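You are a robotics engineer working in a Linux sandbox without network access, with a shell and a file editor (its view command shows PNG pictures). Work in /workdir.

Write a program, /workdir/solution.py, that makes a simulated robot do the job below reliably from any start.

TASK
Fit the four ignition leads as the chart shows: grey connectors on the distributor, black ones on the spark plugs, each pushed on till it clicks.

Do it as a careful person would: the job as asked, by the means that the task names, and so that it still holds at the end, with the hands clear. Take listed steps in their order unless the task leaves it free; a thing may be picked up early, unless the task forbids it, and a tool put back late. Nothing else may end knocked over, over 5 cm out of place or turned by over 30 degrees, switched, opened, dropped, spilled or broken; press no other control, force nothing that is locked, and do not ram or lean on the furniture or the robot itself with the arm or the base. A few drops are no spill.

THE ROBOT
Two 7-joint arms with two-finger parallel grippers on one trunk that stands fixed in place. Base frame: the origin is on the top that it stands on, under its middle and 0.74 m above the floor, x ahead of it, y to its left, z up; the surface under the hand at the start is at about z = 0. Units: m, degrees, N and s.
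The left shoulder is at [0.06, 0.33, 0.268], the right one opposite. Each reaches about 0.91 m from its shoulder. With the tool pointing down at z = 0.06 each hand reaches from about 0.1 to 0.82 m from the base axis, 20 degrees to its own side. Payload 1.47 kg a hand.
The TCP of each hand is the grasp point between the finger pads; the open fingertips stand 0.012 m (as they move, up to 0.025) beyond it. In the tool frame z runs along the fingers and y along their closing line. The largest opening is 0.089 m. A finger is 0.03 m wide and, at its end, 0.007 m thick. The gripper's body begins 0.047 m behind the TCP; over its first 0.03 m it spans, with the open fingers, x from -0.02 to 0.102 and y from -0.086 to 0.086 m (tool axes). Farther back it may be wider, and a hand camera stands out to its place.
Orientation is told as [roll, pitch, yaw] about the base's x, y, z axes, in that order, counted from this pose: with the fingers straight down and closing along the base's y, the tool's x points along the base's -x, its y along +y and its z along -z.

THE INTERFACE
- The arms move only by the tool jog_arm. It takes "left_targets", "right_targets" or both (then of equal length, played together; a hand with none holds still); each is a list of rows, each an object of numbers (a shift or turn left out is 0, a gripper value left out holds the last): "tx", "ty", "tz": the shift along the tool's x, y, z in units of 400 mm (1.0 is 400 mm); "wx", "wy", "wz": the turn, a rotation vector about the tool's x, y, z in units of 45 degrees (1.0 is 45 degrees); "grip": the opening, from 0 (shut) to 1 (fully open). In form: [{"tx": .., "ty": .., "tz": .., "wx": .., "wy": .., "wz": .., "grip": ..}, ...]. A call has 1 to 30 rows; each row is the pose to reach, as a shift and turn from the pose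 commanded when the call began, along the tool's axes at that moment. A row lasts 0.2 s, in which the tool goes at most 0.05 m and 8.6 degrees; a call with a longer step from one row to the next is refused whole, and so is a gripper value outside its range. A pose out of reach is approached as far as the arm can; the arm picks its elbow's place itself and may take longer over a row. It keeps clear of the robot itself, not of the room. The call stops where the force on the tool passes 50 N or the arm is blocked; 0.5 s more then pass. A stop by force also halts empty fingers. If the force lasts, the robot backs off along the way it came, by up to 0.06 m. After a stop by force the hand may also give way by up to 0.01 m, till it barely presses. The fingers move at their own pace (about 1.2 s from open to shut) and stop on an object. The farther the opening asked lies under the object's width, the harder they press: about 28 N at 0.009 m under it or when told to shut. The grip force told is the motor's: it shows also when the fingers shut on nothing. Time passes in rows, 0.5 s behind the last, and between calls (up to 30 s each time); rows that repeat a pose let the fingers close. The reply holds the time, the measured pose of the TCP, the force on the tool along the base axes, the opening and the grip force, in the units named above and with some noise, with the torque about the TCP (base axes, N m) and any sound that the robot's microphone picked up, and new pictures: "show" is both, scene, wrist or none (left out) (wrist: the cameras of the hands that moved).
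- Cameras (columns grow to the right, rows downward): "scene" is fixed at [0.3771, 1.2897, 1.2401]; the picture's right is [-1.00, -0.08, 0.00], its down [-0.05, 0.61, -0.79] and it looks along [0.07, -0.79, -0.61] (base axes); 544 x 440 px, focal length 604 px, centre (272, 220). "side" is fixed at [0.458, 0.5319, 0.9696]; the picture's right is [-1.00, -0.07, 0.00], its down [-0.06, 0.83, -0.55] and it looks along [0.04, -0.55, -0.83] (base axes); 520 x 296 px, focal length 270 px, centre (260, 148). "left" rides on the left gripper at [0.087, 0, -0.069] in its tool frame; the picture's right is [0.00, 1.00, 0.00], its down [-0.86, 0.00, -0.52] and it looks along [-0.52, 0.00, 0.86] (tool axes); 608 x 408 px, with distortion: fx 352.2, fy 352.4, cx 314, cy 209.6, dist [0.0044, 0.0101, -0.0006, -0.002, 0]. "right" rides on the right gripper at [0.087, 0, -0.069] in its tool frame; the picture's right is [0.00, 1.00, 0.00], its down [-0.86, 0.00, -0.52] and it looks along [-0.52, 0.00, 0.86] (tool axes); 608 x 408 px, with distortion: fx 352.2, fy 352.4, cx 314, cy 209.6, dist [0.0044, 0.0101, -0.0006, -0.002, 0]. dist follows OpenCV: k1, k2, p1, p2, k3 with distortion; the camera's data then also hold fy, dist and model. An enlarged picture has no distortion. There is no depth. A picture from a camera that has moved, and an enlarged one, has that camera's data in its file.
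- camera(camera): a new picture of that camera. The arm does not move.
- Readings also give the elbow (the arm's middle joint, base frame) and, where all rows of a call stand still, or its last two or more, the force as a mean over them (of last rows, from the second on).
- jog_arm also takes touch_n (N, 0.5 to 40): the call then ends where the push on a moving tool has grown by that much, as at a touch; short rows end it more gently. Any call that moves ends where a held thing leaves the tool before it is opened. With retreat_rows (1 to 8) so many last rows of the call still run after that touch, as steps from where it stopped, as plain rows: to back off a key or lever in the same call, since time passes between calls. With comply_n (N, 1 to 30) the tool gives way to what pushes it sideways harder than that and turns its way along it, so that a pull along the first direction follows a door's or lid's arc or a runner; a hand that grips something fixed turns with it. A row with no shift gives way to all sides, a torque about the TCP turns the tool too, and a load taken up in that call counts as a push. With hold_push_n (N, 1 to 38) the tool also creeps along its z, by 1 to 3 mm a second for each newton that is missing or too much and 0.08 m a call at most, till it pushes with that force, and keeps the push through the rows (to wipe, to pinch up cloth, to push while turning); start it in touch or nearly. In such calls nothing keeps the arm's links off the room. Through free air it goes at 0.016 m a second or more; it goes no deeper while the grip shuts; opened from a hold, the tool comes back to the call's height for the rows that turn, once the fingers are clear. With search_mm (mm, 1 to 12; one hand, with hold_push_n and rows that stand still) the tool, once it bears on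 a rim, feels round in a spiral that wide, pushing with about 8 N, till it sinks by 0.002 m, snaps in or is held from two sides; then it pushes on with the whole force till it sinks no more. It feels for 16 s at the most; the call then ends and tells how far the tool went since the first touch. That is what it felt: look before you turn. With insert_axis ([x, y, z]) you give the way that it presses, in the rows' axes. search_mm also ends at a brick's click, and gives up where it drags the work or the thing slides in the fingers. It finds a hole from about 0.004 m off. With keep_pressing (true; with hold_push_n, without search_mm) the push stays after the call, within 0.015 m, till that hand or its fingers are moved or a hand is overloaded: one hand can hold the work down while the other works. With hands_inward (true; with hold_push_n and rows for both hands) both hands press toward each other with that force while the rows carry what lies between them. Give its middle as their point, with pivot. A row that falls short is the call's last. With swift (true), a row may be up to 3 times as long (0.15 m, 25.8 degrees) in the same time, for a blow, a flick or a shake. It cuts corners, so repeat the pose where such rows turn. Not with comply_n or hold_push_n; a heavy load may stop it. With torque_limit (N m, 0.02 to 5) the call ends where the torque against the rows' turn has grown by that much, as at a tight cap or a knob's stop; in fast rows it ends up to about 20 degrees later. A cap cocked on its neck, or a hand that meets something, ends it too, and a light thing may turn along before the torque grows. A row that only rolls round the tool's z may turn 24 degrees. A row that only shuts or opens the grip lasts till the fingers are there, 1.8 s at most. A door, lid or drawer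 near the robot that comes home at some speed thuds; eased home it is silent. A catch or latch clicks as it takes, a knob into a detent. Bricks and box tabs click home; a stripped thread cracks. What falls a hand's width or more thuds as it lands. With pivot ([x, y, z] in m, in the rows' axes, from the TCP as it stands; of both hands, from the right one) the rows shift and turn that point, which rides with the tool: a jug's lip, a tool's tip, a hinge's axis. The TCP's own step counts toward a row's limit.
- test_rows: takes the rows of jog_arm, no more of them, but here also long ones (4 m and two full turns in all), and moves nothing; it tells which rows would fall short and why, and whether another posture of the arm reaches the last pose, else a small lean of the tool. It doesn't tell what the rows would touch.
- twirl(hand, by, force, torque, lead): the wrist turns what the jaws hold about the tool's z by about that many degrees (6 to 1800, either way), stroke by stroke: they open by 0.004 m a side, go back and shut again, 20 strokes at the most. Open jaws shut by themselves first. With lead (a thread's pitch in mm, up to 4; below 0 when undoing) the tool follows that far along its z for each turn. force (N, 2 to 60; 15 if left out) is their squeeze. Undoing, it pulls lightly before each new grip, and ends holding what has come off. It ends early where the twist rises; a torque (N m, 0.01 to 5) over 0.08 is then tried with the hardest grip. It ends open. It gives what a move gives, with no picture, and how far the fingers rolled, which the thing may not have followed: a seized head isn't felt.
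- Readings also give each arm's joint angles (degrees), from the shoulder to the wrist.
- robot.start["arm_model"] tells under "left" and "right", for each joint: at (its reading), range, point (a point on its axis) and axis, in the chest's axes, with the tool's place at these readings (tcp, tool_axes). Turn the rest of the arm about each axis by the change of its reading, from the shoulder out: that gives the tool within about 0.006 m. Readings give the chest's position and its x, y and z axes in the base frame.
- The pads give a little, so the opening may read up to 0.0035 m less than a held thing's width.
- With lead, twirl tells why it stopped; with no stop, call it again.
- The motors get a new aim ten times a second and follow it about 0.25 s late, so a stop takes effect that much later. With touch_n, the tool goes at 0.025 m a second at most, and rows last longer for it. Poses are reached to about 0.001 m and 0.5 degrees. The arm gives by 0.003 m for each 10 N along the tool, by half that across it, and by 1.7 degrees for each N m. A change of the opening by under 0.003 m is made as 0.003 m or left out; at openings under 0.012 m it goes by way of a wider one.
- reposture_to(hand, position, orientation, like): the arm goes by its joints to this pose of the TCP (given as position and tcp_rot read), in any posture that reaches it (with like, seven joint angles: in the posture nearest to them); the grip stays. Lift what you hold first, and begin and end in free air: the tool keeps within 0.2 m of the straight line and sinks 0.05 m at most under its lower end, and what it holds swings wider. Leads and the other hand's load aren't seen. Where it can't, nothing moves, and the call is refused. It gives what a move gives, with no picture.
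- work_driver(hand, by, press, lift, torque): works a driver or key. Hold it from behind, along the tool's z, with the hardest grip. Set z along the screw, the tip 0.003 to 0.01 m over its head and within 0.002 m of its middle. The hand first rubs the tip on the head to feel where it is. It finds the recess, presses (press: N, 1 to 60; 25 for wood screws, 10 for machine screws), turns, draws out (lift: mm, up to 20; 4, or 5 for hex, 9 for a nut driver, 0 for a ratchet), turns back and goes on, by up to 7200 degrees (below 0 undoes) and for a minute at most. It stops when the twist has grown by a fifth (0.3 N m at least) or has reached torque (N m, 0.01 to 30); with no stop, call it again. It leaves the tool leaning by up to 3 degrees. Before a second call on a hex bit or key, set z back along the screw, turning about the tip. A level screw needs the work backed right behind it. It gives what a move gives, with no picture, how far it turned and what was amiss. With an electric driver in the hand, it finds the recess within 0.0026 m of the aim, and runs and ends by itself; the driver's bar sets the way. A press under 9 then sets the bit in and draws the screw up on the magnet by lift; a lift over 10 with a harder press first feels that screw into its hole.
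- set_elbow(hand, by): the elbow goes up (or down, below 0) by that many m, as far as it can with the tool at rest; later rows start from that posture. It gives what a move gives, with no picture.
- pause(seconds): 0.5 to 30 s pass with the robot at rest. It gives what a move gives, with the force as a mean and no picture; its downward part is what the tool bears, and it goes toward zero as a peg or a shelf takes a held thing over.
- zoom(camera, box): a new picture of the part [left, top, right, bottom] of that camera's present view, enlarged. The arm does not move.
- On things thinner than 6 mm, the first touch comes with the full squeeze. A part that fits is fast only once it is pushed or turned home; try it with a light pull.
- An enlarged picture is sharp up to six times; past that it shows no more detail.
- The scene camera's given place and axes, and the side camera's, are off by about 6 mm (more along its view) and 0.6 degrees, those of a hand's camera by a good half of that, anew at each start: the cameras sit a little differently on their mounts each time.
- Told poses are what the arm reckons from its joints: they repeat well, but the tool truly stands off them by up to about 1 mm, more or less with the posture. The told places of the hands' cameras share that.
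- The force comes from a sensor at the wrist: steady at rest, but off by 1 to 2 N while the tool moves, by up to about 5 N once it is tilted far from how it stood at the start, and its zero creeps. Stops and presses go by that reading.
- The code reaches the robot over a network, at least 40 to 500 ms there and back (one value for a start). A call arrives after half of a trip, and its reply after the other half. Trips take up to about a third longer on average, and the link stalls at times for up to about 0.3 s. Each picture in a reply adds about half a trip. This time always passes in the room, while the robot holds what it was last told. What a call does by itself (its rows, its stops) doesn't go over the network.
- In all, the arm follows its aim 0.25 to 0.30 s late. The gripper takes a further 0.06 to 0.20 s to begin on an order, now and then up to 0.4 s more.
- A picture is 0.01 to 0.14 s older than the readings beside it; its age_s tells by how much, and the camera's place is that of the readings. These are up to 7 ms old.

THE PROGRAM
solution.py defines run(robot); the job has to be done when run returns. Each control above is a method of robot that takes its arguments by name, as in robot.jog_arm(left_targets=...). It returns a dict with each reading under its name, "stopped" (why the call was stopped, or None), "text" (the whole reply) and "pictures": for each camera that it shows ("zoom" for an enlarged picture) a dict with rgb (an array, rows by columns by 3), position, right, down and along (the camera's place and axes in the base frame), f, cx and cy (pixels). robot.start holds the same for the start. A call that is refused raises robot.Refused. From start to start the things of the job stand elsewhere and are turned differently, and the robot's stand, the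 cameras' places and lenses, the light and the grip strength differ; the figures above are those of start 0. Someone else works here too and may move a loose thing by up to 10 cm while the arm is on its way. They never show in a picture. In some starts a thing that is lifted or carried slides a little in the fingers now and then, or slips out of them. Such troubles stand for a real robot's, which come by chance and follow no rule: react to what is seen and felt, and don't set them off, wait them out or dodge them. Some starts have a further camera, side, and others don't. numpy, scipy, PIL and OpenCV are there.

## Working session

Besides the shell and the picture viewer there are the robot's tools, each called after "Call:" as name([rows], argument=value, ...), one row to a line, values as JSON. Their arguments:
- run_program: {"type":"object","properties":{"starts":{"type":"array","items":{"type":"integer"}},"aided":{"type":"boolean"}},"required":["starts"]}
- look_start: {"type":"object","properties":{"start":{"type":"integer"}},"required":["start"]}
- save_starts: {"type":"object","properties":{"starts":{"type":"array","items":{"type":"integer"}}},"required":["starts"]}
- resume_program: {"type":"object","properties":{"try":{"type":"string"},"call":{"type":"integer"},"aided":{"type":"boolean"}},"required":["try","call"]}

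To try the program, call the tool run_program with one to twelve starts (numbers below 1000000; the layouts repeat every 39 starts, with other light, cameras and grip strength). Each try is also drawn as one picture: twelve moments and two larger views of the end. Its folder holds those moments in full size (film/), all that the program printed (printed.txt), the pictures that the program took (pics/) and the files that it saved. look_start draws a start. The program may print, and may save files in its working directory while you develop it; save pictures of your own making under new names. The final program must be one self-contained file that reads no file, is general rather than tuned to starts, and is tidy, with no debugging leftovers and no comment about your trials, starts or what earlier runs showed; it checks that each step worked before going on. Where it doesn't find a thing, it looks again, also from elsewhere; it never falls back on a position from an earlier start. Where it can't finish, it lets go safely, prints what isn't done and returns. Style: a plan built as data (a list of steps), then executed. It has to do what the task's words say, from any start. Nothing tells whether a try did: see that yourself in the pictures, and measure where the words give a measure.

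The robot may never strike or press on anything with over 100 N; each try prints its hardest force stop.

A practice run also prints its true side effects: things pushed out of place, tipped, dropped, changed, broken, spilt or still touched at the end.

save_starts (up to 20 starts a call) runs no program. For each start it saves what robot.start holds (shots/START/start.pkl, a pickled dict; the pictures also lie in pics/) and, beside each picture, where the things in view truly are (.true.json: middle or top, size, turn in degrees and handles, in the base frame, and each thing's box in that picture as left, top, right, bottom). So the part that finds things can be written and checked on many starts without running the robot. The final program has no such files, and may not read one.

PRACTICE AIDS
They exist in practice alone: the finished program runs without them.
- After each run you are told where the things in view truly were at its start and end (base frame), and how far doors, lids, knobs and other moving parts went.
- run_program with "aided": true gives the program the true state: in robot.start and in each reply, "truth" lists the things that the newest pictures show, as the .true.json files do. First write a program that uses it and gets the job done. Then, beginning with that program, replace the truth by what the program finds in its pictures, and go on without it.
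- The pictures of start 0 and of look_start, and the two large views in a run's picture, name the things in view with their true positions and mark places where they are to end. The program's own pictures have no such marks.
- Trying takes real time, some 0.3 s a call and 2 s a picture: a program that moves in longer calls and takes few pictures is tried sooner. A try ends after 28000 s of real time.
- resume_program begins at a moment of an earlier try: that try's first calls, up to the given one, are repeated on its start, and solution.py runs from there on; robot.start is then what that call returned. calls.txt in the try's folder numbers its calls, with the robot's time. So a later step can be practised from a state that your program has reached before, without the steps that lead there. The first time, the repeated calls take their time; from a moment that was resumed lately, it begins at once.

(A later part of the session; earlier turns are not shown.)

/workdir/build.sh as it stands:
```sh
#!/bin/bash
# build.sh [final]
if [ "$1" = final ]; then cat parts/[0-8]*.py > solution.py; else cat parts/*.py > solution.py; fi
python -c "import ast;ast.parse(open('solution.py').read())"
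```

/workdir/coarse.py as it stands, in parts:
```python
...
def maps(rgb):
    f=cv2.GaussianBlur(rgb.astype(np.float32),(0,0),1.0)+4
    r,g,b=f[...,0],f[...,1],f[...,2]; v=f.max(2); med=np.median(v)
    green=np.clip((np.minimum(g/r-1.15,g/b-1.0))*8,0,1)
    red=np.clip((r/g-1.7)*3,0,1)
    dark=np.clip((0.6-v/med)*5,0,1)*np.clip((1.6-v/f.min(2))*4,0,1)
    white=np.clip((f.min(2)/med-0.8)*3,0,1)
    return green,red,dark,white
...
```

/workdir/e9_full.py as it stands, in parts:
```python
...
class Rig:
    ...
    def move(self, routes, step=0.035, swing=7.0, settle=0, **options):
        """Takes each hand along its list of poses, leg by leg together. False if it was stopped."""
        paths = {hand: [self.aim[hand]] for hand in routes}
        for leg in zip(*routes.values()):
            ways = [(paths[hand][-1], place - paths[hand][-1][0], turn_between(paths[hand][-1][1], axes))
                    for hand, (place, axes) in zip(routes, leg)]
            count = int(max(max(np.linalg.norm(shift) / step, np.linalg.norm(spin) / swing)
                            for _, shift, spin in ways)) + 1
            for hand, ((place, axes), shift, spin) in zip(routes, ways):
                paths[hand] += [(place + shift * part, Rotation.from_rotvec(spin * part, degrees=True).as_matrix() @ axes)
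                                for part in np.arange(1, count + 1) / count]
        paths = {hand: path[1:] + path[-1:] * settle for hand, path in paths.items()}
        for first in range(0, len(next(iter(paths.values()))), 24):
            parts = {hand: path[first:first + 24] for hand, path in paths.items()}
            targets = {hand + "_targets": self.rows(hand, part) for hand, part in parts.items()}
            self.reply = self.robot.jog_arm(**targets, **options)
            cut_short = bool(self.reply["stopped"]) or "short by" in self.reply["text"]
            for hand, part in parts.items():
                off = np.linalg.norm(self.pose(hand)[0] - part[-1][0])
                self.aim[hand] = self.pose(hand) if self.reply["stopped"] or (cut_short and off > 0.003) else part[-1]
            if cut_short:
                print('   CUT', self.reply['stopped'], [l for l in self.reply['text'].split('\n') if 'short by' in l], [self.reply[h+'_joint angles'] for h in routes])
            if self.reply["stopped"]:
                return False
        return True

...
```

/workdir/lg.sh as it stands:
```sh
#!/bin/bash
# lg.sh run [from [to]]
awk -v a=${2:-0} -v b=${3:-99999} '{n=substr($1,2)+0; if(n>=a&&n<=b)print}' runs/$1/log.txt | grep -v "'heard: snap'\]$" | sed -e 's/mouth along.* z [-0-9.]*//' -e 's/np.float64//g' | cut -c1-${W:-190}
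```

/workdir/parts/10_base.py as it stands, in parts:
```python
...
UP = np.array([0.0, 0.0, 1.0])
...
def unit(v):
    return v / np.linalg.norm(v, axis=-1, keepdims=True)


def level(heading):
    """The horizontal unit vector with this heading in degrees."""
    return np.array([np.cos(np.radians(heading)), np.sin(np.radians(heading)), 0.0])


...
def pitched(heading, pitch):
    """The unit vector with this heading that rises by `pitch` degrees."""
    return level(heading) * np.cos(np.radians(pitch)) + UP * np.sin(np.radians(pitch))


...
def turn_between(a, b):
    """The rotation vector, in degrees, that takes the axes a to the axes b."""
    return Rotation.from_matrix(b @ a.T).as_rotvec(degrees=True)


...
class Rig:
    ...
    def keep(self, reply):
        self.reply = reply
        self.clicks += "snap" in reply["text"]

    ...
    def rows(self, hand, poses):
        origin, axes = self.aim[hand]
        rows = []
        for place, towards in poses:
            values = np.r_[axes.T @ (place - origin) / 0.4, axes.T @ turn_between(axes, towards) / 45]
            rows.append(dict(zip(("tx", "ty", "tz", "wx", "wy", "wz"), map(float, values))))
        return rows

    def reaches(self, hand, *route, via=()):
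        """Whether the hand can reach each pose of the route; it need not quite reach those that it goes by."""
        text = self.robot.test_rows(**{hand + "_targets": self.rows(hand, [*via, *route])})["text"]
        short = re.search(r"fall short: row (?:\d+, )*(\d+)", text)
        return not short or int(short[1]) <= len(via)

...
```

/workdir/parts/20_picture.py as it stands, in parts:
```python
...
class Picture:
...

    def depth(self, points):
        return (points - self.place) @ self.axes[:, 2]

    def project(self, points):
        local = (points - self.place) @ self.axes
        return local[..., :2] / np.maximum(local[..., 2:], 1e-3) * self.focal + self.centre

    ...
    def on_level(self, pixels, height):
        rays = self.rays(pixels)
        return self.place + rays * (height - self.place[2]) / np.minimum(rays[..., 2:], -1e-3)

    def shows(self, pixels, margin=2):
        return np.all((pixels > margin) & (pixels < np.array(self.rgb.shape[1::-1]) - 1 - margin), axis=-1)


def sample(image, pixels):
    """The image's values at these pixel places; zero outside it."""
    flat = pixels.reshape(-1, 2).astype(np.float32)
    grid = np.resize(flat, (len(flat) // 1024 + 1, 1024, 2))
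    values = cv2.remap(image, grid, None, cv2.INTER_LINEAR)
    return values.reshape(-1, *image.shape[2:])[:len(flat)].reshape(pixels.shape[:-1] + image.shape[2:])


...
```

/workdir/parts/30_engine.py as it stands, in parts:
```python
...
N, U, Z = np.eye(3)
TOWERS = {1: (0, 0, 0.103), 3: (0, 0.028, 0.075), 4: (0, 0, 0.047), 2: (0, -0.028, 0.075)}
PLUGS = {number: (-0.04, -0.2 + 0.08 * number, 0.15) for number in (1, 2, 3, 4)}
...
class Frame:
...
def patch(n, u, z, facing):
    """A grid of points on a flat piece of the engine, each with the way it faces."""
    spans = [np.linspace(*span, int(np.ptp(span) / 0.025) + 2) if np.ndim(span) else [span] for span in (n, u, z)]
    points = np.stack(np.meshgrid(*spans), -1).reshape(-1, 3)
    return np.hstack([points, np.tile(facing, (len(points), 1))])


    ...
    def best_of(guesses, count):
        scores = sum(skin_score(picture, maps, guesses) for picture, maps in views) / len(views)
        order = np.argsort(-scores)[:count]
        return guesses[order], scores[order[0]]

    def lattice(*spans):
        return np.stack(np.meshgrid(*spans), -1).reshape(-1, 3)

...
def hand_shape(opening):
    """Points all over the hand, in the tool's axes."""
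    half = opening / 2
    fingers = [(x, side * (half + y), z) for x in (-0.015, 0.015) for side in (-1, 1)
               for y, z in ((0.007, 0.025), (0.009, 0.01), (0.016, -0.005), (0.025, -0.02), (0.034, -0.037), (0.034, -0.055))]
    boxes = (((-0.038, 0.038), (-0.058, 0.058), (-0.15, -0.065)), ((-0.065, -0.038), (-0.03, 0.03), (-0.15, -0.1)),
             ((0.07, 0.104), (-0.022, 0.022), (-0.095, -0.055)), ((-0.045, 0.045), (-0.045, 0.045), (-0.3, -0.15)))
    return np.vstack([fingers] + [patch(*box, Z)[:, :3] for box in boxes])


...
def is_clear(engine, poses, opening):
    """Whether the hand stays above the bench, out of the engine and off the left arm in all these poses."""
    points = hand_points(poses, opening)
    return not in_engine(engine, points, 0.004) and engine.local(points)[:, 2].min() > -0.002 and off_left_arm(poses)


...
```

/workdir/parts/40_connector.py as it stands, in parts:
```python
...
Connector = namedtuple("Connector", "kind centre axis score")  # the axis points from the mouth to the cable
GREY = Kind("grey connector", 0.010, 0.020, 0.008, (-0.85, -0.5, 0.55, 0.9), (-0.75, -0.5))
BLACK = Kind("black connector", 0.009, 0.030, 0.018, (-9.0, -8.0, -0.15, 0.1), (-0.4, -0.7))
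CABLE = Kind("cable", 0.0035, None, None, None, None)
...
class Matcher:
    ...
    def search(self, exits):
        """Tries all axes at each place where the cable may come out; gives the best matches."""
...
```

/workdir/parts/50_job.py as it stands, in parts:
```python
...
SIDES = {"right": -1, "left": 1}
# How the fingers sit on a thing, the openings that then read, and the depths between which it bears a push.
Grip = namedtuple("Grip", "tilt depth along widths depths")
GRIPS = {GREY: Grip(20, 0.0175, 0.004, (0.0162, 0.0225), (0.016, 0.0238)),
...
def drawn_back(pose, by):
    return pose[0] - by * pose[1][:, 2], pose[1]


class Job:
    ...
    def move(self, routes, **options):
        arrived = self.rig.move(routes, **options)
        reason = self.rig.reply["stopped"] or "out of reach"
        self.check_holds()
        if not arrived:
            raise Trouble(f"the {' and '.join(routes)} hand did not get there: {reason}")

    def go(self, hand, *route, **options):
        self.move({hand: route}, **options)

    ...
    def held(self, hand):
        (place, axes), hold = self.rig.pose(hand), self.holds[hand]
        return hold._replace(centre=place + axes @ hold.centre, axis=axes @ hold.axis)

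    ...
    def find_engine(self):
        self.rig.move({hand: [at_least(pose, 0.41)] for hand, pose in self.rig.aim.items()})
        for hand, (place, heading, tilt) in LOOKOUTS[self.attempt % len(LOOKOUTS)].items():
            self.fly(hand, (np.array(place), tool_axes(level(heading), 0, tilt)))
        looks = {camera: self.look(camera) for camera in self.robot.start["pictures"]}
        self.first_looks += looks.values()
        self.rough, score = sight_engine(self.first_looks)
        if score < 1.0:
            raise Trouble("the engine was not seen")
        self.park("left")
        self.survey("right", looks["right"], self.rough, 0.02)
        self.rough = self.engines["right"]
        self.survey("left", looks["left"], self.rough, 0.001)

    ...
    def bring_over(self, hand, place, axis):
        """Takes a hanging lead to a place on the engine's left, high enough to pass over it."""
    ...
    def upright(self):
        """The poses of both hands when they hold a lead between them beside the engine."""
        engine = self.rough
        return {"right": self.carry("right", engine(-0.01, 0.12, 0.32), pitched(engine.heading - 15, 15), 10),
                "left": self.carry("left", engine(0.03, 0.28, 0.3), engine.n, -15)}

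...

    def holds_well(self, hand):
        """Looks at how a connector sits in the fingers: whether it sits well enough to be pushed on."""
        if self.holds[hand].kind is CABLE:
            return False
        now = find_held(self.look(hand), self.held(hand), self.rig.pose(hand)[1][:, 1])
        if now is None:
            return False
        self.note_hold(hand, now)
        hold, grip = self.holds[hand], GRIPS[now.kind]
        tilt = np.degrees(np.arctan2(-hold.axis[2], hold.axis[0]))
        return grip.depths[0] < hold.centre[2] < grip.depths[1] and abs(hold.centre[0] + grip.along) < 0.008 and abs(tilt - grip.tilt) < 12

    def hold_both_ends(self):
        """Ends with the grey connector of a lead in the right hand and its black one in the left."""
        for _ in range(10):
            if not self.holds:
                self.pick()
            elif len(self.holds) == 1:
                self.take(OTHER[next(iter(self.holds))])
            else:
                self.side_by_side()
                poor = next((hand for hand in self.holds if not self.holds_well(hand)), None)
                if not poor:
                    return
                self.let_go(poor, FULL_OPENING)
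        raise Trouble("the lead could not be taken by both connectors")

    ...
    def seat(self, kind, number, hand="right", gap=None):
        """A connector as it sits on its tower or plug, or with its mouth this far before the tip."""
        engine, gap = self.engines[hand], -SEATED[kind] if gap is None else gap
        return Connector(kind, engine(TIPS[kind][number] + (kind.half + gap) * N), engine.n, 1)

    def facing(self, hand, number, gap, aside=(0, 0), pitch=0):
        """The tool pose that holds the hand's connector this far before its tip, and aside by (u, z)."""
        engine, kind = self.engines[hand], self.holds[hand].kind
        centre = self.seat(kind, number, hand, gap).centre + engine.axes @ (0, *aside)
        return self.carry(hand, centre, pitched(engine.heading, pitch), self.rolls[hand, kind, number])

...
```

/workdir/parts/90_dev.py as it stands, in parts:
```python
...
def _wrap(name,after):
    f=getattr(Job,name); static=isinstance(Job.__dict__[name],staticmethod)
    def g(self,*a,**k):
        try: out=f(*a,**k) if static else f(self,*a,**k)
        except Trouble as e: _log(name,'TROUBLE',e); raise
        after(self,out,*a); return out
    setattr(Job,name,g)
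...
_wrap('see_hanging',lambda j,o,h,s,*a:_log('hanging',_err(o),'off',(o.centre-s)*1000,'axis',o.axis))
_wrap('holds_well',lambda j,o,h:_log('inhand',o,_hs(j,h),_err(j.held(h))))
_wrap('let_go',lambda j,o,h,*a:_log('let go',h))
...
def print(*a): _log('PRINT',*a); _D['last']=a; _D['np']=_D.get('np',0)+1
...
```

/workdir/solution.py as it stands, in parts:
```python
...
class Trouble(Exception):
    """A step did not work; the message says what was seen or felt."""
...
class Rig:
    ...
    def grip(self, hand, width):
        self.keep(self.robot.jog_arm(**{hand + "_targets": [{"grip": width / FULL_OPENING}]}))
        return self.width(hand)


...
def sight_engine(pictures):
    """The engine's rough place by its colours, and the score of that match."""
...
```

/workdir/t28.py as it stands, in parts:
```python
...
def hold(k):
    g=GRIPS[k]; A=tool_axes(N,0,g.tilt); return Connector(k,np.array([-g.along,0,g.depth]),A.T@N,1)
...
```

```bash
cd /workdir && W=200 ./lg.sh 037_start227 455 560; echo ------; W=200 ./lg.sh 037_start238 140 250; echo -----; W=200 ./lg.sh 037_start240 150 230
```

```text
[456 961s] closed left hold [-2.896  0.    17.011] pitch 2.0 w 0.015
[460 979s] presented left [39.8, -38.0, -0.5, 118.4, -9.0, 84.0, 29.2]
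[467 991s] hanging grey connector 0.82 at [0.052 0.286 0.266] err 1.4mm 17.2deg  off [11.89  -4.462 16.463] axis [ 0.447 -0.001  0.895]
[470 996s] confirm grey connector 0.82 at [0.052 0.286 0.267] err 1.4mm 16.6deg 
[472 1000s] closed right hold [-3.891 -0.    18.561] pitch 20.0 w 0.0175
[475 1007s] inhand True left hold [-2.959  0.    16.946] pitch 0.8 w 0.015 black connector 0.67 at [0.03 0.28 0.3 ] err 2.6mm 1.3deg 
[476 1007s] inhand True right hold [-4.074  0.    18.376] pitch 21.8 w 0.0175 grey connector 0.81 at [-0.01   0.121  0.321] err 0.9mm 10.3deg 
[479 1014s] inhand True right hold [-4.199 -0.    18.25 ] pitch 21.5 w 0.0203 grey connector 0.98 at [0.034 0.    0.104] err 0.9mm 1.5deg 
[491 1033s] PUSH right 1 0 True 2.3:4,-0,-1 3.1:8,-1,-2 6.8:5,-1,2 7.1:11,1,-2 7.8:15,-0,-2 8.2:17,1,-2 8.4:20,-1,0 12.5:15,1,5
[493 1037s] let go right
[498 1044s] inhand False left hold [-2.782 -0.    17.129] pitch 1.3 w 0.015 black connector 0.15 at [0.06 0.18 0.22] err 1.9mm 0.5deg 
[502 1049s] sight grey connector {1: (0.94, 0.0)}
[508 1061s] closed right hold [-3.491 -0.    19.663] pitch 19.9 w 0.0206
[509 1063s]     jog_arm None ['heard: pop']
[512 1072s] inhand False left hold [-2.712  0.    17.2  ] pitch 1.3 w 0.015 black connector 0.51 at [0.03  0.279 0.3  ] err 2.1mm 0.3deg 
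[514 1077s] let go left
[524 1096s] presented right [48.5, 0.5, 7.1, 84.1, -0.2, 95.2, 65.5]
[535 1117s] hanging black connector 1.02 at [0.038 0.267 0.209] err 3.4mm 30.1deg  off [ -1.761 -23.368 -10.744] axis [ 0.439 -0.068  0.896]
[538 1128s] confirm black connector 0.76 at [0.038 0.266 0.211] err 2.7mm 30.4deg 
[540 1132s] closed left hold [-2.551  0.     9.04 ] pitch 2.1 w 0.0161
[543 1139s] inhand True right hold [-3.902 -0.    19.26 ] pitch 18.6 w 0.0203 grey connector 0.83 at [-0.011  0.12   0.321] err 1.0mm 10.2deg 
[544 1139s] inhand True left hold [-3.491  0.     7.973] pitch 0.9 w 0.0161 black connector 0.48 at [0.029 0.28  0.301] err 2.2mm 1.3deg 
[547 1146s] inhand True right hold [-3.902  0.    19.26 ] pitch 18.6 w 0.0203 grey connector 0.98 at [0.034 0.    0.104] err 1.9mm 2.9deg 
[559 1165s] PUSH right 1 0 True 2.9:8,-2,-2 7.3:4,0,0 8.1:10,1,-3 8.6:13,-1,-1 9.2:16,2,-1 9.8:19,-0,0 13.0:14,0,5
------
[145 255s] scan [-0.13  0.32  0.  ] grey 0.86 at [-0.207  0.38   0.01 ] err 2.5mm 0.3deg | black 0.98 at [-0.185  0.433  0.009] err 2.4mm 0.1deg
[153 275s] scan [-0.21  0.38  0.01] grey 0.88 at [-0.207  0.38   0.01 ] err 2.6mm 0.1deg | black 1.00 at [-0.186  0.433  0.009] err 2.7mm 0.3deg
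[154 275s] grasp 3 107 (0.24, 'right', 0, 0.034, True, 'grey connector 0.88 at [-0.207  0.38   0.01 ] err 2.6mm 0.1deg ')
[159 293s] confirm grey connector 0.68 at [-0.207  0.381  0.01 ] err 3.3mm 1.2deg 
[161 299s] closed right hold [-2.271 -0.    22.18 ] pitch 19.8 w 0.0179
[165 316s] presented right [45.4, -14.6, 1.7, 99.6, 0.2, 95.0, 57.1]
[176 333s] hanging black connector 1.06 at [0.032 0.303 0.209] err 2.2mm 11.9deg  off [ -7.645  12.991 -10.875] axis [ 0.31  -0.136  0.941]
[179 340s] confirm black connector 0.88 at [0.032 0.303 0.209] err 2.4mm 12.0deg 
[181 343s] closed left hold [-2.869  0.     9.542] pitch 1.9 w 0.0156
[182 347s]     jog_arm stopped in row 17 (left hand): the held thing left the tool; the commanded pose is now the measured one []
[183 349s] PRINT grey connector on tower 3: the black connector slipped out of the left hand
[194 366s] presented right [45.7, -14.8, 1.4, 99.7, 0.2, 94.9, 56.9]
[205 384s] hanging black connector 1.06 at [0.032 0.304 0.209] err 1.9mm 12.3deg  off [ -7.836  13.733 -10.593] axis [ 0.327 -0.141  0.935]
[208 391s] confirm black connector 0.91 at [0.032 0.304 0.209] err 2.4mm 11.8deg 
[210 394s] closed left hold [-2.98  -0.     9.471] pitch 2.0 w 0.0156
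[213 402s] inhand True right hold [-1.643 -0.    22.789] pitch 8.1 w 0.0179 grey connector 0.63 at [-0.01   0.12   0.319] err 2.3mm 3.4deg 
[214 402s] inhand True left hold [-2.128 -0.    10.43 ] pitch 2.2 w 0.0156 black connector 0.59 at [0.032 0.28  0.299] err 1.6mm 0.3deg 
[217 407s] inhand False right hold [-1.736 -0.    22.7  ] pitch 5.1 w 0.0201 grey connector 0.86 at [0.034 0.029 0.076] err 2.2mm 2.2deg 
[219 414s] PRINT grey connector on tower 3: the grey connector has shifted in the fingers
[221 417s] inhand False right hold [-1.73  -0.    22.706] pitch 3.8 w 0.0205 grey connector 0.79 at [-0.01  0.12  0.32] err 2.2mm 4.2deg 
[223 421s] let go right
[227 429s] presented left [52.2, -24.8, -0.2, 109.9, -11.8, 81.9, 42.3]
[234 440s] hanging grey connector 0.80 at [0.059 0.318 0.262] err 1.1mm 37.6deg  off [19.333 27.668 11.59 ] axis [ 0.578 -0.07   0.813]
[237 444s] confirm grey connector 0.84 at [0.059 0.318 0.262] err 0.9mm 37.0deg 
[239 447s] closed right hold [-3.589  0.    18.523] pitch 20.0 w 0.0194
[242 454s] inhand True left hold [-1.756  0.    10.841] pitch -3.5 w 0.0156 black connector 0.51 at [0.03  0.279 0.299] err 0.9mm 2.6deg 
[243 454s] inhand True right hold [-3.892  0.    18.212] pitch 21.5 w 0.0194 grey connector 0.82 at [-0.01  0.12  0.32] err 0.8mm 2.1deg 
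[246 460s] inhand True right hold [-3.753  0.    18.356] pitch 21.5 w 0.0217 grey connector 0.99 at [0.034 0.028 0.075] err 1.7mm 1.8deg 
-----
[152 312s] scan [-0.13  0.32  0.  ] grey 0.92 at [-0.114  0.274  0.01 ] err 0.5mm 1.9deg | black 0.90 at [-0.125  0.33   0.009] err 0.5mm 0.0deg
[157 329s] ELBOW jog_arm [-0.103, -0.4821, 0.4649] [0.2539, -0.0977, 0.2997]
[160 331s] scan [-0.11  0.27  0.01] grey 0.90 at [-0.113  0.274  0.01 ] err 0.5mm 1.4deg | black 0.91 at [-0.124  0.329  0.009] err 0.6mm 0.9deg
[160 331s] grasp 3 137 3.4
[161 331s] grasp 7 133 (3.62, 'right', -6, 0.021, True, 'cable 1.00 at [-0.069  0.274  0.008]')
[167 349s] confirm cable 0.80 at [-0.069  0.274  0.008]
[169 357s] closed right hold [ 0.24  -0.    19.853] pitch -0.3 w 0.0057
[173 373s] presented right [47.3, -24.8, 9.3, 113.0, -14.8, 83.1, 66.7]
[184 394s] hanging black connector 0.88 at [0.001 0.248 0.214] err 2.2mm 34.8deg  off [-38.826 -42.255  -6.259] axis [0.399 0.016 0.917]
[191 415s] hanging black connector 0.98 at [0.04  0.289 0.218] err 2.1mm 34.8deg  off [-0.047 -1.363 -1.945] axis [0.402 0.015 0.916]
[194 425s] confirm black connector 0.79 at [0.039 0.289 0.218] err 2.3mm 35.6deg 
[196 429s] closed left hold [-3.011  0.     8.807] pitch 2.1 w 0.016
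[198 436s] inhand False right hold [ 0.24  -0.    19.853] pitch -0.3 w 0.0057 cable 0.80 at [-0.01  0.12  0.32]
[200 442s] let go right
[204 449s] presented left [50.4, -24.7, 1.0, 110.2, -11.2, 81.1, 41.8]
[211 462s] hanging grey connector 0.78 at [0.052 0.281 0.248] err 0.7mm 19.7deg  off [12.42  -8.706 -1.563] axis [0.461 0.028 0.887]
[214 468s] confirm grey connector 0.81 at [0.053 0.281 0.248] err 0.7mm 19.1deg 
[216 472s] closed right hold [-3.719 -0.    18.908] pitch 20.0 w 0.0194
[219 480s] inhand True left hold [-2.33  -0.     9.595] pitch -1.1 w 0.0156 black connector 0.47 at [0.031 0.28  0.299] err 1.6mm 1.3deg 
[220 480s] inhand True right hold [-3.713 -0.    18.915] pitch 21.0 w 0.0194 grey connector 0.81 at [-0.009  0.12   0.32 ] err 1.4mm 6.7deg 
[223 487s] inhand True right hold [-3.365  0.    19.274] pitch 21.0 w 0.0217 grey connector 0.94 at [0.034 0.028 0.075] err 0.8mm 2.3deg 
```

```bash
cd /workdir && python - <<'EOF'
import re,glob,numpy as np
G={'grey':(20,.004,(16,23.8)),'black':(2,.003,(4,17))}
R=[]
for f in sorted(glob.glob('runs/03[1-57]_*/log.txt')):
    for l in open(f):
        m=re.search(r'inhand (\w+) (\w+) hold \[\s*(\S+)\s+(\S+)\s+([^\s\]]+)\s*\] pitch (\S+) w \S+ (grey|black) connector \S+ at \[\s*(\S+)\s+(\S+)\s+([^\s\]]+)',l)
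        if not m: continue
        x,z,p,k,h=float(m[3]),float(m[5]),float(m[6]),m[7],float(m[10])
        t,a,(lo,hi)=G[k]
        v=(abs(z-(lo+hi)/2)/((hi-lo)/2),abs(x+a*1000)/8,abs(p-t)/12)
        R.append((f[5:18],k,h>.28,m[1],max(v),v))
for k in G:
    for up in (True,False):
        S=[r for r in R if r[1]==k and r[2]==up]
        print(k,'upright' if up else 'later',len(S),np.histogram([r[4] for r in S],[0,.5,.7,.8,.85,.9,.95,1,9])[0])
for r in R:
    if r[4]>.85: print(r[0],r[1],r[2],r[3],np.round(r[5],2))
EOF
```

```text
grey upright 160 [101  40   7   2   2   0   4   4]
grey later 155 [115  27   5   2   1   0   3   2]
black upright 166 [154   2   0   0   0   0   1   9]
black later 306 [296   9   0   0   0   0   0   1]
031_start114/ black True False [1.86 0.14 0.06]
032_start157/ grey True True [0.73 0.22 0.99]
032_start157/ grey False True [0.64 0.18 0.97]
032_start165/ grey True True [0.66 0.26 0.98]
032_start165/ grey False True [0.52 0.19 0.98]
032_start165/ black True False [1.05 0.03 0.03]
032_start168/ grey True True [0.87 0.15 0.61]
034_start172/ black True False [1.06 0.02 0.04]
034_start176/ grey True True [0.54 0.19 1.  ]
034_start176/ grey False False [0.53 0.19 1.18]
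034_start176/ grey True False [0.6  0.22 1.25]
035_start181/ black True False [1.12 0.09 0.03]
035_start183/ grey True True [0.41 0.23 0.88]
035_start183/ grey False True [0.36 0.2  0.88]
035_start186/ black True False [0.8  0.46 1.72]
035_start186/ black True False [1.09 0.06 0.  ]
035_start188/ black True False [1.11 0.05 0.17]
035_start193/ black True False [1.06 0.06 0.05]
037_start227/ black True True [0.99 0.01 0.1 ]
037_start227/ black False False [1.02 0.03 0.06]
037_start227/ black True False [1.03 0.04 0.06]
037_start238/ grey True True [0.74 0.29 0.99]
037_start238/ grey False False [0.72 0.28 1.24]
037_start238/ grey True False [0.72 0.28 1.35]
037_start238/ grey True True [0.53 0.17 0.99]
037_start238/ grey False True [0.53 0.17 0.99]
037_start240/ grey True False [0.82 0.28 1.37]
```

```bash
cd /workdir && cp -r parts parts_037 && python - <<'EOF'
p='parts/50_job.py'; s=open(p).read()
def rep(a,b):
    global s
    assert s.count(a)==1,(s.count(a),a)
    s=s.replace(a,b)
rep('''    def holds_well(self, hand):
        """Looks at how a connector sits in the fingers: whether it sits well enough to be pushed on."""''',
'''    def holds_well(self, hand, leeway=1.0):
        """Looks whether a connector sits in the fingers well enough to be pushed on, within this share of the limits."""''')
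rep('''        return grip.depths[0] < hold.centre[2] < grip.depths[1] and abs(hold.centre[0] + grip.along) < 0.008 and abs(tilt - grip.tilt) < 12
''','''        misses = np.array([hold.centre[2] - np.mean(grip.depths), hold.centre[0] + grip.along, tilt - grip.tilt])
        return bool(np.all(np.abs(misses) < leeway * np.array([np.ptp(grip.depths) / 2, 0.008, 12])))
''')
rep("if not self.holds_well(hand)), None)","if not self.holds_well(hand, 0.9)), None)")
rep('''        self.rough, score = sight_engine(self.first_looks)
        if score < 1.0:
            raise Trouble("the engine was not seen")
''','''        rough, score = sight_engine(self.first_looks)
        if score < 1.0:
            raise Trouble("the engine was not seen")
        self.rough = rough
''')
open(p,'w').write(s)
EOF
./build.sh final; awk 'length>120{print FILENAME":"FNR": "length}' parts/[0-8]*.py | wc -l; awk 'length>125{print FILENAME":"FNR": "length": "$0}' parts/[0-8]*.py; python - <<'EOF'
import ast,re,collections
src=open('solution.py').read(); t=ast.parse(src)
names=[]
for n in ast.walk(t):
    if isinstance(n,(ast.FunctionDef,ast.ClassDef)): names.append(n.name)
    elif isinstance(n,ast.Name) and isinstance(n.ctx,ast.Store): names.append(n.id)
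    elif isinstance(n,ast.Attribute) and isinstance(n.ctx,ast.Store): names.append(n.attr)
    elif isinstance(n,ast.alias): names.append(n.asname or n.name)
    elif isinstance(n,ast.arg): names.append(n.arg)
for k in sorted(set(names)):
    if len(re.findall(r'\b'+k+r'\b',src))<2: print('unused',k)
EOF
python -m pyflakes solution.py 2>&1 | head
```

```text
28
parts/10_base.py:113: 129:             count = int(max(max(np.linalg.norm(end[0] - start[0]) / step, np.linalg.norm(turn_between(start[1], end[1])) / swing)
parts/10_base.py:120: 130:             self.keep(self.robot.jog_arm(**{hand + "_targets": self.rows(hand, part) for hand, part in parts.items()}, **options))
parts/30_engine.py:161: 126:                for y, z in ((0.007, 0.025), (0.009, 0.01), (0.016, -0.005), (0.025, -0.02), (0.034, -0.037), (0.034, -0.055))]
parts/30_engine.py:190: 130:     tones = [sample(np.dstack(picture.tones), picture.project(points))[picture.shows(picture.project(points), 20)] + picture.bench
parts/40_connector.py:12: 130: ALL_WAYS = np.array([pitched(137.5 * index, np.degrees(np.arcsin(z))) for index, z in enumerate(np.linspace(-0.997, 0.997, 300))])
parts/40_connector.py:174: 128:     out, yaw, pitch = (values.reshape(-1, 1) for values in np.meshgrid(np.arange(-0.003, travel, 0.0005), swings, swings[2:-2]))
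parts/40_connector.py:221: 128:         totals = totals[parents] + fits.mean(0) - 3 * np.sum((ways - ahead) ** 2, 1) - 300 * np.maximum(0, 0.003 - points[:, 2])
parts/50_job.py:217: 129:         known = [self.seat(*end) for end in self.fitted] + [self.held(hand) for hand in self.holds if self.holds[hand].kind.half]
parts/50_job.py:237: 129:         spots = [(0, connector)] + [(0.005 * index, Connector(CABLE, cable[index], unit(cable[index + 3] - cable[index - 3]), 1))
parts/50_job.py:258: 131:         """The best of these grasps, up to a cost, that keeps off the engine and is in reach; takes those it tests off the list."""
parts/50_job.py:403: 130:             if is_clear(self.rough, [pose, drawn_back(pose, 0.06)], 0.05) and self.rig.reaches(hand, drawn_back(pose, 0.1), pose):
parts/50_job.py:531: 132:                 self.go(hand, self.facing(hand, number, 0.012, aside), self.facing(hand, number, 0.005, aside), step=0.01, settle=2)
parts/50_job.py:594: 127:             while self.rolls["left", BLACK, number] > -36 and not self.rig.reaches("left", self.facing("left", number, 0.026)):
unused HANDS
unused __call__
unused on_level
unused run
python3.13: No module named pyflakes
```

```bash
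cd /workdir && awk 'length>120{print FILENAME":"FNR": "$0}' parts/[0-8]*.py; grep -n "on_level\|HANDS" dev.py parts/*.py | head
```

```text
parts/10_base.py:113:             count = int(max(max(np.linalg.norm(end[0] - start[0]) / step, np.linalg.norm(turn_between(start[1], end[1])) / swing)
parts/10_base.py:120:             self.keep(self.robot.jog_arm(**{hand + "_targets": self.rows(hand, part) for hand, part in parts.items()}, **options))
parts/30_engine.py:58:     "dark": np.vstack([patch((-0.182, -0.174), (-0.14, 0.14), 0.212, Z), patch((-0.14, -0.132), (-0.14, 0.14), 0.212, Z)]),
parts/30_engine.py:84:         total += (sample(maps[part], picture.project(points)) * facing).sum(1) / np.maximum(facing.sum(1), 0.3 * len(skin))
parts/30_engine.py:100:     guesses, score = best_of(lattice(np.arange(0.15, 0.8, 0.03), np.arange(-0.5, 0.4, 0.03), np.arange(-180, 180, 15)), 30)
parts/30_engine.py:112:         if unit(picture.place - centre) @ engine.axes @ facing < 0.3 or not picture.shows(picture.project(rim), 6).all():
parts/30_engine.py:161:                for y, z in ((0.007, 0.025), (0.009, 0.01), (0.016, -0.005), (0.025, -0.02), (0.034, -0.037), (0.034, -0.055))]
parts/30_engine.py:190:     tones = [sample(np.dstack(picture.tones), picture.project(points))[picture.shows(picture.project(points), 20)] + picture.bench
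parts/40_connector.py:12: ALL_WAYS = np.array([pitched(137.5 * index, np.degrees(np.arcsin(z))) for index, z in enumerate(np.linspace(-0.997, 0.997, 300))])
parts/40_connector.py:58:         self.cable = np.array([(half + s, 0.0015 * side, 0, 0) for s in (0.002, 0.004, 0.008, 0.012) for side in (-1, 1)])
parts/40_connector.py:67:         outline += [((half + s, side * CABLE.radius, 0, 0), (0, side, 0, 0)) for s in (0.003, 0.007) for side in (-1, 1)]
parts/40_connector.py:166:             if own_views >= 2 and not bare and all(np.linalg.norm(match.centre - other.centre) > 0.014 for other in known):
parts/40_connector.py:174:     out, yaw, pitch = (values.reshape(-1, 1) for values in np.meshgrid(np.arange(-0.003, travel, 0.0005), swings, swings[2:-2]))
parts/40_connector.py:221:         totals = totals[parents] + fits.mean(0) - 3 * np.sum((ways - ahead) ** 2, 1) - 300 * np.maximum(0, 0.003 - points[:, 2])
parts/50_job.py:31: SURVEYS = {"right": [((-0.06, 0, 0.13), 0, 38, 0), ((-0.06, -0.02, 0.13), -35, 42, 0), ((-0.06, 0.02, 0.13), 35, 42, 0)],
parts/50_job.py:32:            "left": [((-0.06, 0.03, 0.13), 25, 45, -10), ((-0.06, 0.03, 0.12), 55, 42, 0), ((-0.06, 0.03, 0.13), 0, 48, -35)]}
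parts/50_job.py:34:           for heading, elevation, roll in ((0, 45, 0), (-30, 45, 0), (30, 45, 0), (-15, 60, 10), (20, 60, -10), (60, 45, 0))]
parts/50_job.py:169:             raise Trouble(f"the {hand} fingers stopped at {width * 1000:.0f} mm, which is not the {spot.kind.name}'s width")
parts/50_job.py:217:         known = [self.seat(*end) for end in self.fitted] + [self.held(hand) for hand in self.holds if self.holds[hand].kind.half]
parts/50_job.py:237:         spots = [(0, connector)] + [(0.005 * index, Connector(CABLE, cable[index], unit(cable[index + 3] - cable[index - 3]), 1))
parts/50_job.py:258:         """The best of these grasps, up to a cost, that keeps off the engine and is in reach; takes those it tests off the list."""
parts/50_job.py:392:         self.bring_over(holder, spot - 0.076 * level(-10) - 0.05 * SIDES[hand] * level(80) + 0.183 * UP, pitched(-10, 20))
parts/50_job.py:403:             if is_clear(self.rough, [pose, drawn_back(pose, 0.06)], 0.05) and self.rig.reaches(hand, drawn_back(pose, 0.1), pose):
parts/50_job.py:433:             arrived = self.rig.move({hand: [pose] for hand, pose in self.upright().items()}, step=0.015, swing=4, settle=2)
parts/50_job.py:437:             self.move({hand: [(place + 0.03 * level(0), axes)] for hand, (place, axes) in self.rig.aim.items()}, step=0.015)
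parts/50_job.py:441:         """Looks whether a connector sits in the fingers well enough to be pushed on, within this share of the limits."""
parts/50_job.py:531:                 self.go(hand, self.facing(hand, number, 0.012, aside), self.facing(hand, number, 0.005, aside), step=0.01, settle=2)
parts/50_job.py:594:             while self.rolls["left", BLACK, number] > -36 and not self.rig.reaches("left", self.facing("left", number, 0.026)):
parts/20_picture.py:39:    def on_level(self, pixels, height):
parts/50_job.py:6:HANDS = {GREY: "right", BLACK: "left"}
```

```bash
cd /workdir && python - <<'EOF'
def edit(p,pairs):
    s=open(p).read()
    for a,b in pairs:
        assert s.count(a)==1,(p,s.count(a),a)
        s=s.replace(a,b)
    open(p,'w').write(s)

edit('parts/10_base.py',[
('import re\nfrom collections','''"""Fits four ignition leads: grey connectors on the distributor's towers, black ones on the spark plugs.

The hand cameras find the engine and the leads. One hand lifts a lead, the other takes its free end in the
air; the right hand then pushes the grey connector on till it clicks, and the left hand the black one.
"""
import re
from collections'''),
('''            count = int(max(max(np.linalg.norm(end[0] - start[0]) / step, np.linalg.norm(turn_between(start[1], end[1])) / swing)
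                            for start, end in ways)) + 1
''','''            length = max(np.linalg.norm(end[0] - start[0]) for start, end in ways)
            angle = max(np.linalg.norm(turn_between(start[1], end[1])) for start, end in ways)
            count = int(max(length / step, angle / swing)) + 1
'''),
('''            self.keep(self.robot.jog_arm(**{hand + "_targets": self.rows(hand, part) for hand, part in parts.items()}, **options))
''','''            targets = {hand + "_targets": self.rows(hand, part) for hand, part in parts.items()}
            self.keep(self.robot.jog_arm(**targets, **options))
'''),
])
edit('parts/20_picture.py',[
('''    def on_level(self, pixels, height):
        rays = self.rays(pixels)
        return self.place + rays * (height - self.place[2]) / np.minimum(rays[..., 2:], -1e-3)

''',''),
('''    def depth(self, points):
        return (points - self.place) @ self.axes[:, 2]

''',''),
])
edit('parts/30_engine.py',[
('''TOWERS = {1''','''# The tips of the towers and plugs by the chart's numbers; round the distributor they follow the firing order 1-3-4-2.
TOWERS = {1'''),
('''    "dark": np.vstack([patch((-0.182, -0.174), (-0.14, 0.14), 0.212, Z), patch((-0.14, -0.132), (-0.14, 0.14), 0.212, Z)]),
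''','''    "dark": np.vstack([patch(n, (-0.14, 0.14), 0.212, Z) for n in ((-0.182, -0.174), (-0.14, -0.132))]),
'''),
('''        total += (sample(maps[part], picture.project(points)) * facing).sum(1) / np.maximum(facing.sum(1), 0.3 * len(skin))
''','''        likes = sample(maps[part], picture.project(points)) * facing
        total += likes.sum(1) / np.maximum(facing.sum(1), 0.3 * len(skin))
'''),
('''    guesses, score = best_of(lattice(np.arange(0.15, 0.8, 0.03), np.arange(-0.5, 0.4, 0.03), np.arange(-180, 180, 15)), 30)
''','''    everywhere = lattice(np.arange(0.15, 0.8, 0.03), np.arange(-0.5, 0.4, 0.03), np.arange(-180, 180, 15))
    guesses, score = best_of(everywhere, 30)
'''),
('''        if unit(picture.place - centre) @ engine.axes @ facing < 0.3 or not picture.shows(picture.project(rim), 6).all():
            continue
        tangents = unit(picture.project(rim + 0.001 * np.cross(normals, facing) @ engine.axes.T) - picture.project(rim))
        across, edge, image = 1.2 * tangents[:, ::-1] * [1, -1], picture.project(rim), picture.light @ colour
''','''        edge = picture.project(rim)
        if unit(picture.place - centre) @ engine.axes @ facing < 0.3 or not picture.shows(edge, 6).all():
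            continue
        tangents = unit(picture.project(rim + 0.001 * np.cross(normals, facing) @ engine.axes.T) - edge)
        across, image = 1.2 * tangents[:, ::-1] * [1, -1], picture.light @ colour
'''),
('''    half = opening / 2
    fingers = [(x, side * (half + y), z) for x in (-0.015, 0.015) for side in (-1, 1)
               for y, z in ((0.007, 0.025), (0.009, 0.01), (0.016, -0.005), (0.025, -0.02), (0.034, -0.037), (0.034, -0.055))]
''','''    profile = ((0.007, 0.025), (0.009, 0.01), (0.016, -0.005), (0.025, -0.02), (0.034, -0.037), (0.034, -0.055))
    fingers = [(x, side * (opening / 2 + y), z) for x in (-0.015, 0.015) for side in (-1, 1) for y, z in profile]
'''),
('''    tones = [sample(np.dstack(picture.tones), picture.project(points))[picture.shows(picture.project(points), 20)] + picture.bench
             for picture in pictures]
''','''    tones = []
    for picture in pictures:
        pixels = picture.project(points)
        tones.append(sample(np.dstack(picture.tones), pixels)[picture.shows(pixels, 20)] + picture.bench)
'''),
])
edit('parts/40_connector.py',[
('''ALL_WAYS = np.array([pitched(137.5 * index, np.degrees(np.arcsin(z))) for index, z in enumerate(np.linspace(-0.997, 0.997, 300))])
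''','''ALL_WAYS = np.array([pitched(137.5 * index, np.degrees(np.arcsin(z)))
                     for index, z in enumerate(np.linspace(-0.997, 0.997, 300))])
'''),
('''        self.cable = np.array([(half + s, 0.0015 * side, 0, 0) for s in (0.002, 0.004, 0.008, 0.012) for side in (-1, 1)])
''','''        self.cable = np.array([(half + s, 0.0015 * side, 0, 0)
                               for s in (0.002, 0.004, 0.008, 0.012) for side in (-1, 1)])
'''),
('''        outline += [((half + s, side * CABLE.radius, 0, 0), (0, side, 0, 0)) for s in (0.003, 0.007) for side in (-1, 1)]
''','''        outline += [((half + s, side * CABLE.radius, 0, 0), (0, side, 0, 0))
                    for s in (0.003, 0.007) for side in (-1, 1)]
'''),
('''            if own_views >= 2 and not bare and all(np.linalg.norm(match.centre - other.centre) > 0.014 for other in known):
''','''            new = all(np.linalg.norm(match.centre - other.centre) > 0.014 for other in known)
            if own_views >= 2 and new and not bare:
'''),
('''    out, yaw, pitch = (values.reshape(-1, 1) for values in np.meshgrid(np.arange(-0.003, travel, 0.0005), swings, swings[2:-2]))
''','''    guesses = np.meshgrid(np.arange(-0.003, travel, 0.0005), swings, swings[2:-2])
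    out, yaw, pitch = (values.reshape(-1, 1) for values in guesses)
'''),
('''        totals = totals[parents] + fits.mean(0) - 3 * np.sum((ways - ahead) ** 2, 1) - 300 * np.maximum(0, 0.003 - points[:, 2])
''','''        bend, sunk = np.sum((ways - ahead) ** 2, 1), np.maximum(0, 0.003 - points[:, 2])
        totals = totals[parents] + fits.mean(0) - 3 * bend - 300 * sunk
'''),
])
edit('parts/50_job.py',[
('HANDS = {GREY: "right", BLACK: "left"}\n',''),
('''SURVEYS = {"right": [((-0.06, 0, 0.13), 0, 38, 0), ((-0.06, -0.02, 0.13), -35, 42, 0), ((-0.06, 0.02, 0.13), 35, 42, 0)],
           "left": [((-0.06, 0.03, 0.13), 25, 45, -10), ((-0.06, 0.03, 0.12), 55, 42, 0), ((-0.06, 0.03, 0.13), 0, 48, -35)]}
CHECKS = [((-0.05, 0, 0.13), heading, elevation, roll)
          for heading, elevation, roll in ((0, 45, 0), (-30, 45, 0), (30, 45, 0), (-15, 60, 10), (20, 60, -10), (60, 45, 0))]
''','''SURVEYS = {
    "right": [((-0.06, 0, 0.13), 0, 38, 0), ((-0.06, -0.02, 0.13), -35, 42, 0), ((-0.06, 0.02, 0.13), 35, 42, 0)],
    "left": [((-0.06, 0.03, 0.13), 25, 45, -10), ((-0.06, 0.03, 0.12), 55, 42, 0), ((-0.06, 0.03, 0.13), 0, 48, -35)],
}
CHECKS = [((-0.05, 0, 0.13), *view)
          for view in ((0, 45, 0), (-30, 45, 0), (30, 45, 0), (-15, 60, 10), (20, 60, -10), (60, 45, 0))]
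'''),
('''            raise Trouble(f"the {hand} fingers stopped at {width * 1000:.0f} mm, which is not the {spot.kind.name}'s width")
''','''            raise Trouble(f"the {hand} fingers stopped at {width * 1000:.0f} mm, not at the {spot.kind.name}'s width")
'''),
('''        known = [self.seat(*end) for end in self.fitted] + [self.held(hand) for hand in self.holds if self.holds[hand].kind.half]
''','''        known = [self.seat(*end) for end in self.fitted]
        known += [self.held(hand) for hand, hold in self.holds.items() if hold.kind is not CABLE]
'''),
('''        spots = [(0, connector)] + [(0.005 * index, Connector(CABLE, cable[index], unit(cable[index + 3] - cable[index - 3]), 1))
                                    for index in range(5, len(cable) - 3, 2)]
''','''        spots = [(0, connector)]
        spots += [(0.005 * index, Connector(CABLE, cable[index], unit(cable[index + 3] - cable[index - 3]), 1))
                  for index in range(5, len(cable) - 3, 2)]
'''),
('''"""The best of these grasps, up to a cost, that keeps off the engine and is in reach; takes those it tests off the list."""''',
 '''"""The best of these grasps, up to a cost, that is clear and in reach; those that it tests leave the list."""'''),
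('''        self.bring_over(holder, spot - 0.076 * level(-10) - 0.05 * SIDES[hand] * level(80) + 0.183 * UP, pitched(-10, 20))
''','''        droop = 0.076 * level(-10) + 0.05 * SIDES[hand] * level(80) - 0.183 * UP  # from the held end to the free one
        self.bring_over(holder, spot - droop, pitched(-10, 20))
'''),
('''            if is_clear(self.rough, [pose, drawn_back(pose, 0.06)], 0.05) and self.rig.reaches(hand, drawn_back(pose, 0.1), pose):
''','''            clear = is_clear(self.rough, [pose, drawn_back(pose, 0.06)], 0.05)
            if clear and self.rig.reaches(hand, drawn_back(pose, 0.1), pose):
'''),
('''            arrived = self.rig.move({hand: [pose] for hand, pose in self.upright().items()}, step=0.015, swing=4, settle=2)
''','''            routes = {hand: [pose] for hand, pose in self.upright().items()}
            arrived = self.rig.move(routes, step=0.015, swing=4, settle=2)
'''),
('''            self.move({hand: [(place + 0.03 * level(0), axes)] for hand, (place, axes) in self.rig.aim.items()}, step=0.015)
''','''            ahead = {hand: [(place + 0.03 * level(0), axes)] for hand, (place, axes) in self.rig.aim.items()}
            self.move(ahead, step=0.015)
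'''),
('''"""Looks whether a connector sits in the fingers well enough to be pushed on, within this share of the limits."""''',
 '''"""Looks whether a connector sits in the fingers fit to be pushed on, within this share of the limits."""'''),
('''                self.go(hand, self.facing(hand, number, 0.012, aside), self.facing(hand, number, 0.005, aside), step=0.01, settle=2)
''','''                self.go(hand, *(self.facing(hand, number, gap, aside) for gap in (0.012, 0.005)), step=0.01, settle=2)
'''),
('''            while self.rolls["left", BLACK, number] > -36 and not self.rig.reaches("left", self.facing("left", number, 0.026)):
''','''            while (self.rolls["left", BLACK, number] > -36
                   and not self.rig.reaches("left", self.facing("left", number, 0.026))):
'''),
('''Grip = namedtuple("Grip"''','''Grip = namedtuple("Grip"'''),
])
s=open('parts/90_dev.py').read()
s=s.replace("_wrap('holds_well',lambda j,o,h:","_wrap('holds_well',lambda j,o,h,*a:")
open('parts/90_dev.py','w').write(s)
EOF
./build.sh final; awk 'length>120{print FILENAME":"FNR": "$0}' parts/[0-8]*.py; grep -n "\.depth(" solution.py; wc -l solution.py; python -c "import solution"; grep -n "#" solution.py | cut -c1-160
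```

```text
1335 solution.py
19:CAMERA_PLACE, CAMERA_SIGHT = np.array([0.087, 0, -0.069]), np.array([-0.517, 0, 0.856])  # in the tool's axes
26:# ---------------------------------------------------------------- geometry
75:# ---------------------------------------------------------------- the robot
162:# ---------------------------------------------------------------- pictures
220:# ---------------------------------------------------------------- the engine
221:# Engine axes: n points out of the side with the plugs, u from plug 1 to plug 4, z up.
222:# The origin lies on the bench under the middle of the distributor's tower tips.
225:# The tips of the towers and plugs by the chart's numbers; round the distributor they follow the firing order 1-3-4-2.
244:# Flat marks to measure by: middle, the way it faces, outline, and the colour by which it stands out.
371:# Boxes that the hand has to stay out of: (n, u, z) of two opposite corners.
417:# ---------------------------------------------------------------- the connectors
419:# `brightness` bounds that of a pixel against the bench; `shade` that of the whole body against its red cable.
421:Connector = namedtuple("Connector", "kind centre axis score")  # the axis points from the mouth to the cable
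425:LEVEL, IN_SPACE = (0.002 * np.eye(3)[:2], 0.08 * UP[None]), (0.003 * np.eye(3), 0.12 * np.eye(3))  # shifts and swings
476:        # Each outline point comes with the way that leads out of the connector there.
612:    # The place where the red cable begins is plain to see; the mouth's rim then tells a slide from a swing.
663:# ---------------------------------------------------------------- the job
665:KINDS = {"right": GREY, "left": BLACK}  # the connector that each hand fits
668:# How the fingers sit on a thing, the openings that then read, and the depths between which it bears a push.
673:# A way to take a lead up; one that is not `handy` only serves to lay it down in a better place.
675:DEEPEST = 0.0235  # a thing must not lie farther out than this along the fingers
676:HANGING_SCORES = {GREY: 0.56, BLACK: 0.74}  # the least match in the air; grey stands out little against the floor
678:SEATED = {GREY: 0.0135, BLACK: 0.027}  # how far the mouth goes past the tip of its tower or plug
679:STANDING_OUT = {GREY: 0.003, BLACK: 0.0045}  # one that is seen this far from its seat has not clicked
680:# How the hand leans round a connector: away from fitted ones, or towards its shoulder for the sake of reach.
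682:ASIDES = 0.001 * np.array([(0, 0), (0, 0), (0, -3), (0, 3), (3, 0), (-3, 0), (0, -6), (0, 6)])  # where pushes are tried
683:CRUISE = 0.3  # the hands pass over the engine at this height
685:# Hand poses for the first look round: place, heading, tilt.
689:# Close views of the engine: target (n, u, z), heading from n, elevation, roll.
696:# The places (n, u, z) round which leads are looked for.
747:        self.attempt = 0  # how often the present step has failed
749:        self.engines = {}  # each arm reckons its poses a little differently
750:        self.optics = {"left": (), "right": ()}  # the true mount and the bench's tones for each hand's camera
751:        self.holds = {}  # what each hand holds, in the tool's axes
752:        self.fitted = {}  # by kind and number, for each connector that is on: whether it has clicked
754:        self.stations, self.tried = list(STATIONS), []  # where to look for leads, and where they were reached for
756:    # ---- moving and looking
839:    # ---- finding the engine
874:    # ---- taking a lead from the bench
890:            if min(np.linalg.norm(to_wrist(pose)[:2]) for pose in poses) > 0.18:  # nearer, the elbow swings far back
908:                if room < 0.0105:  # where the bench is not the background, only other cables can be told
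1030:    # ---- taking the other end in the air
1055:        droop = 0.076 * level(-10) + 0.05 * SIDES[hand] * level(80) - 0.183 * UP  # from the held end to the free one
1135:    # ---- pushing a connector on
1270:    # ---- checking
1312:# The lowest tower comes first, so that no fitted lead is in the fingers' way.
```

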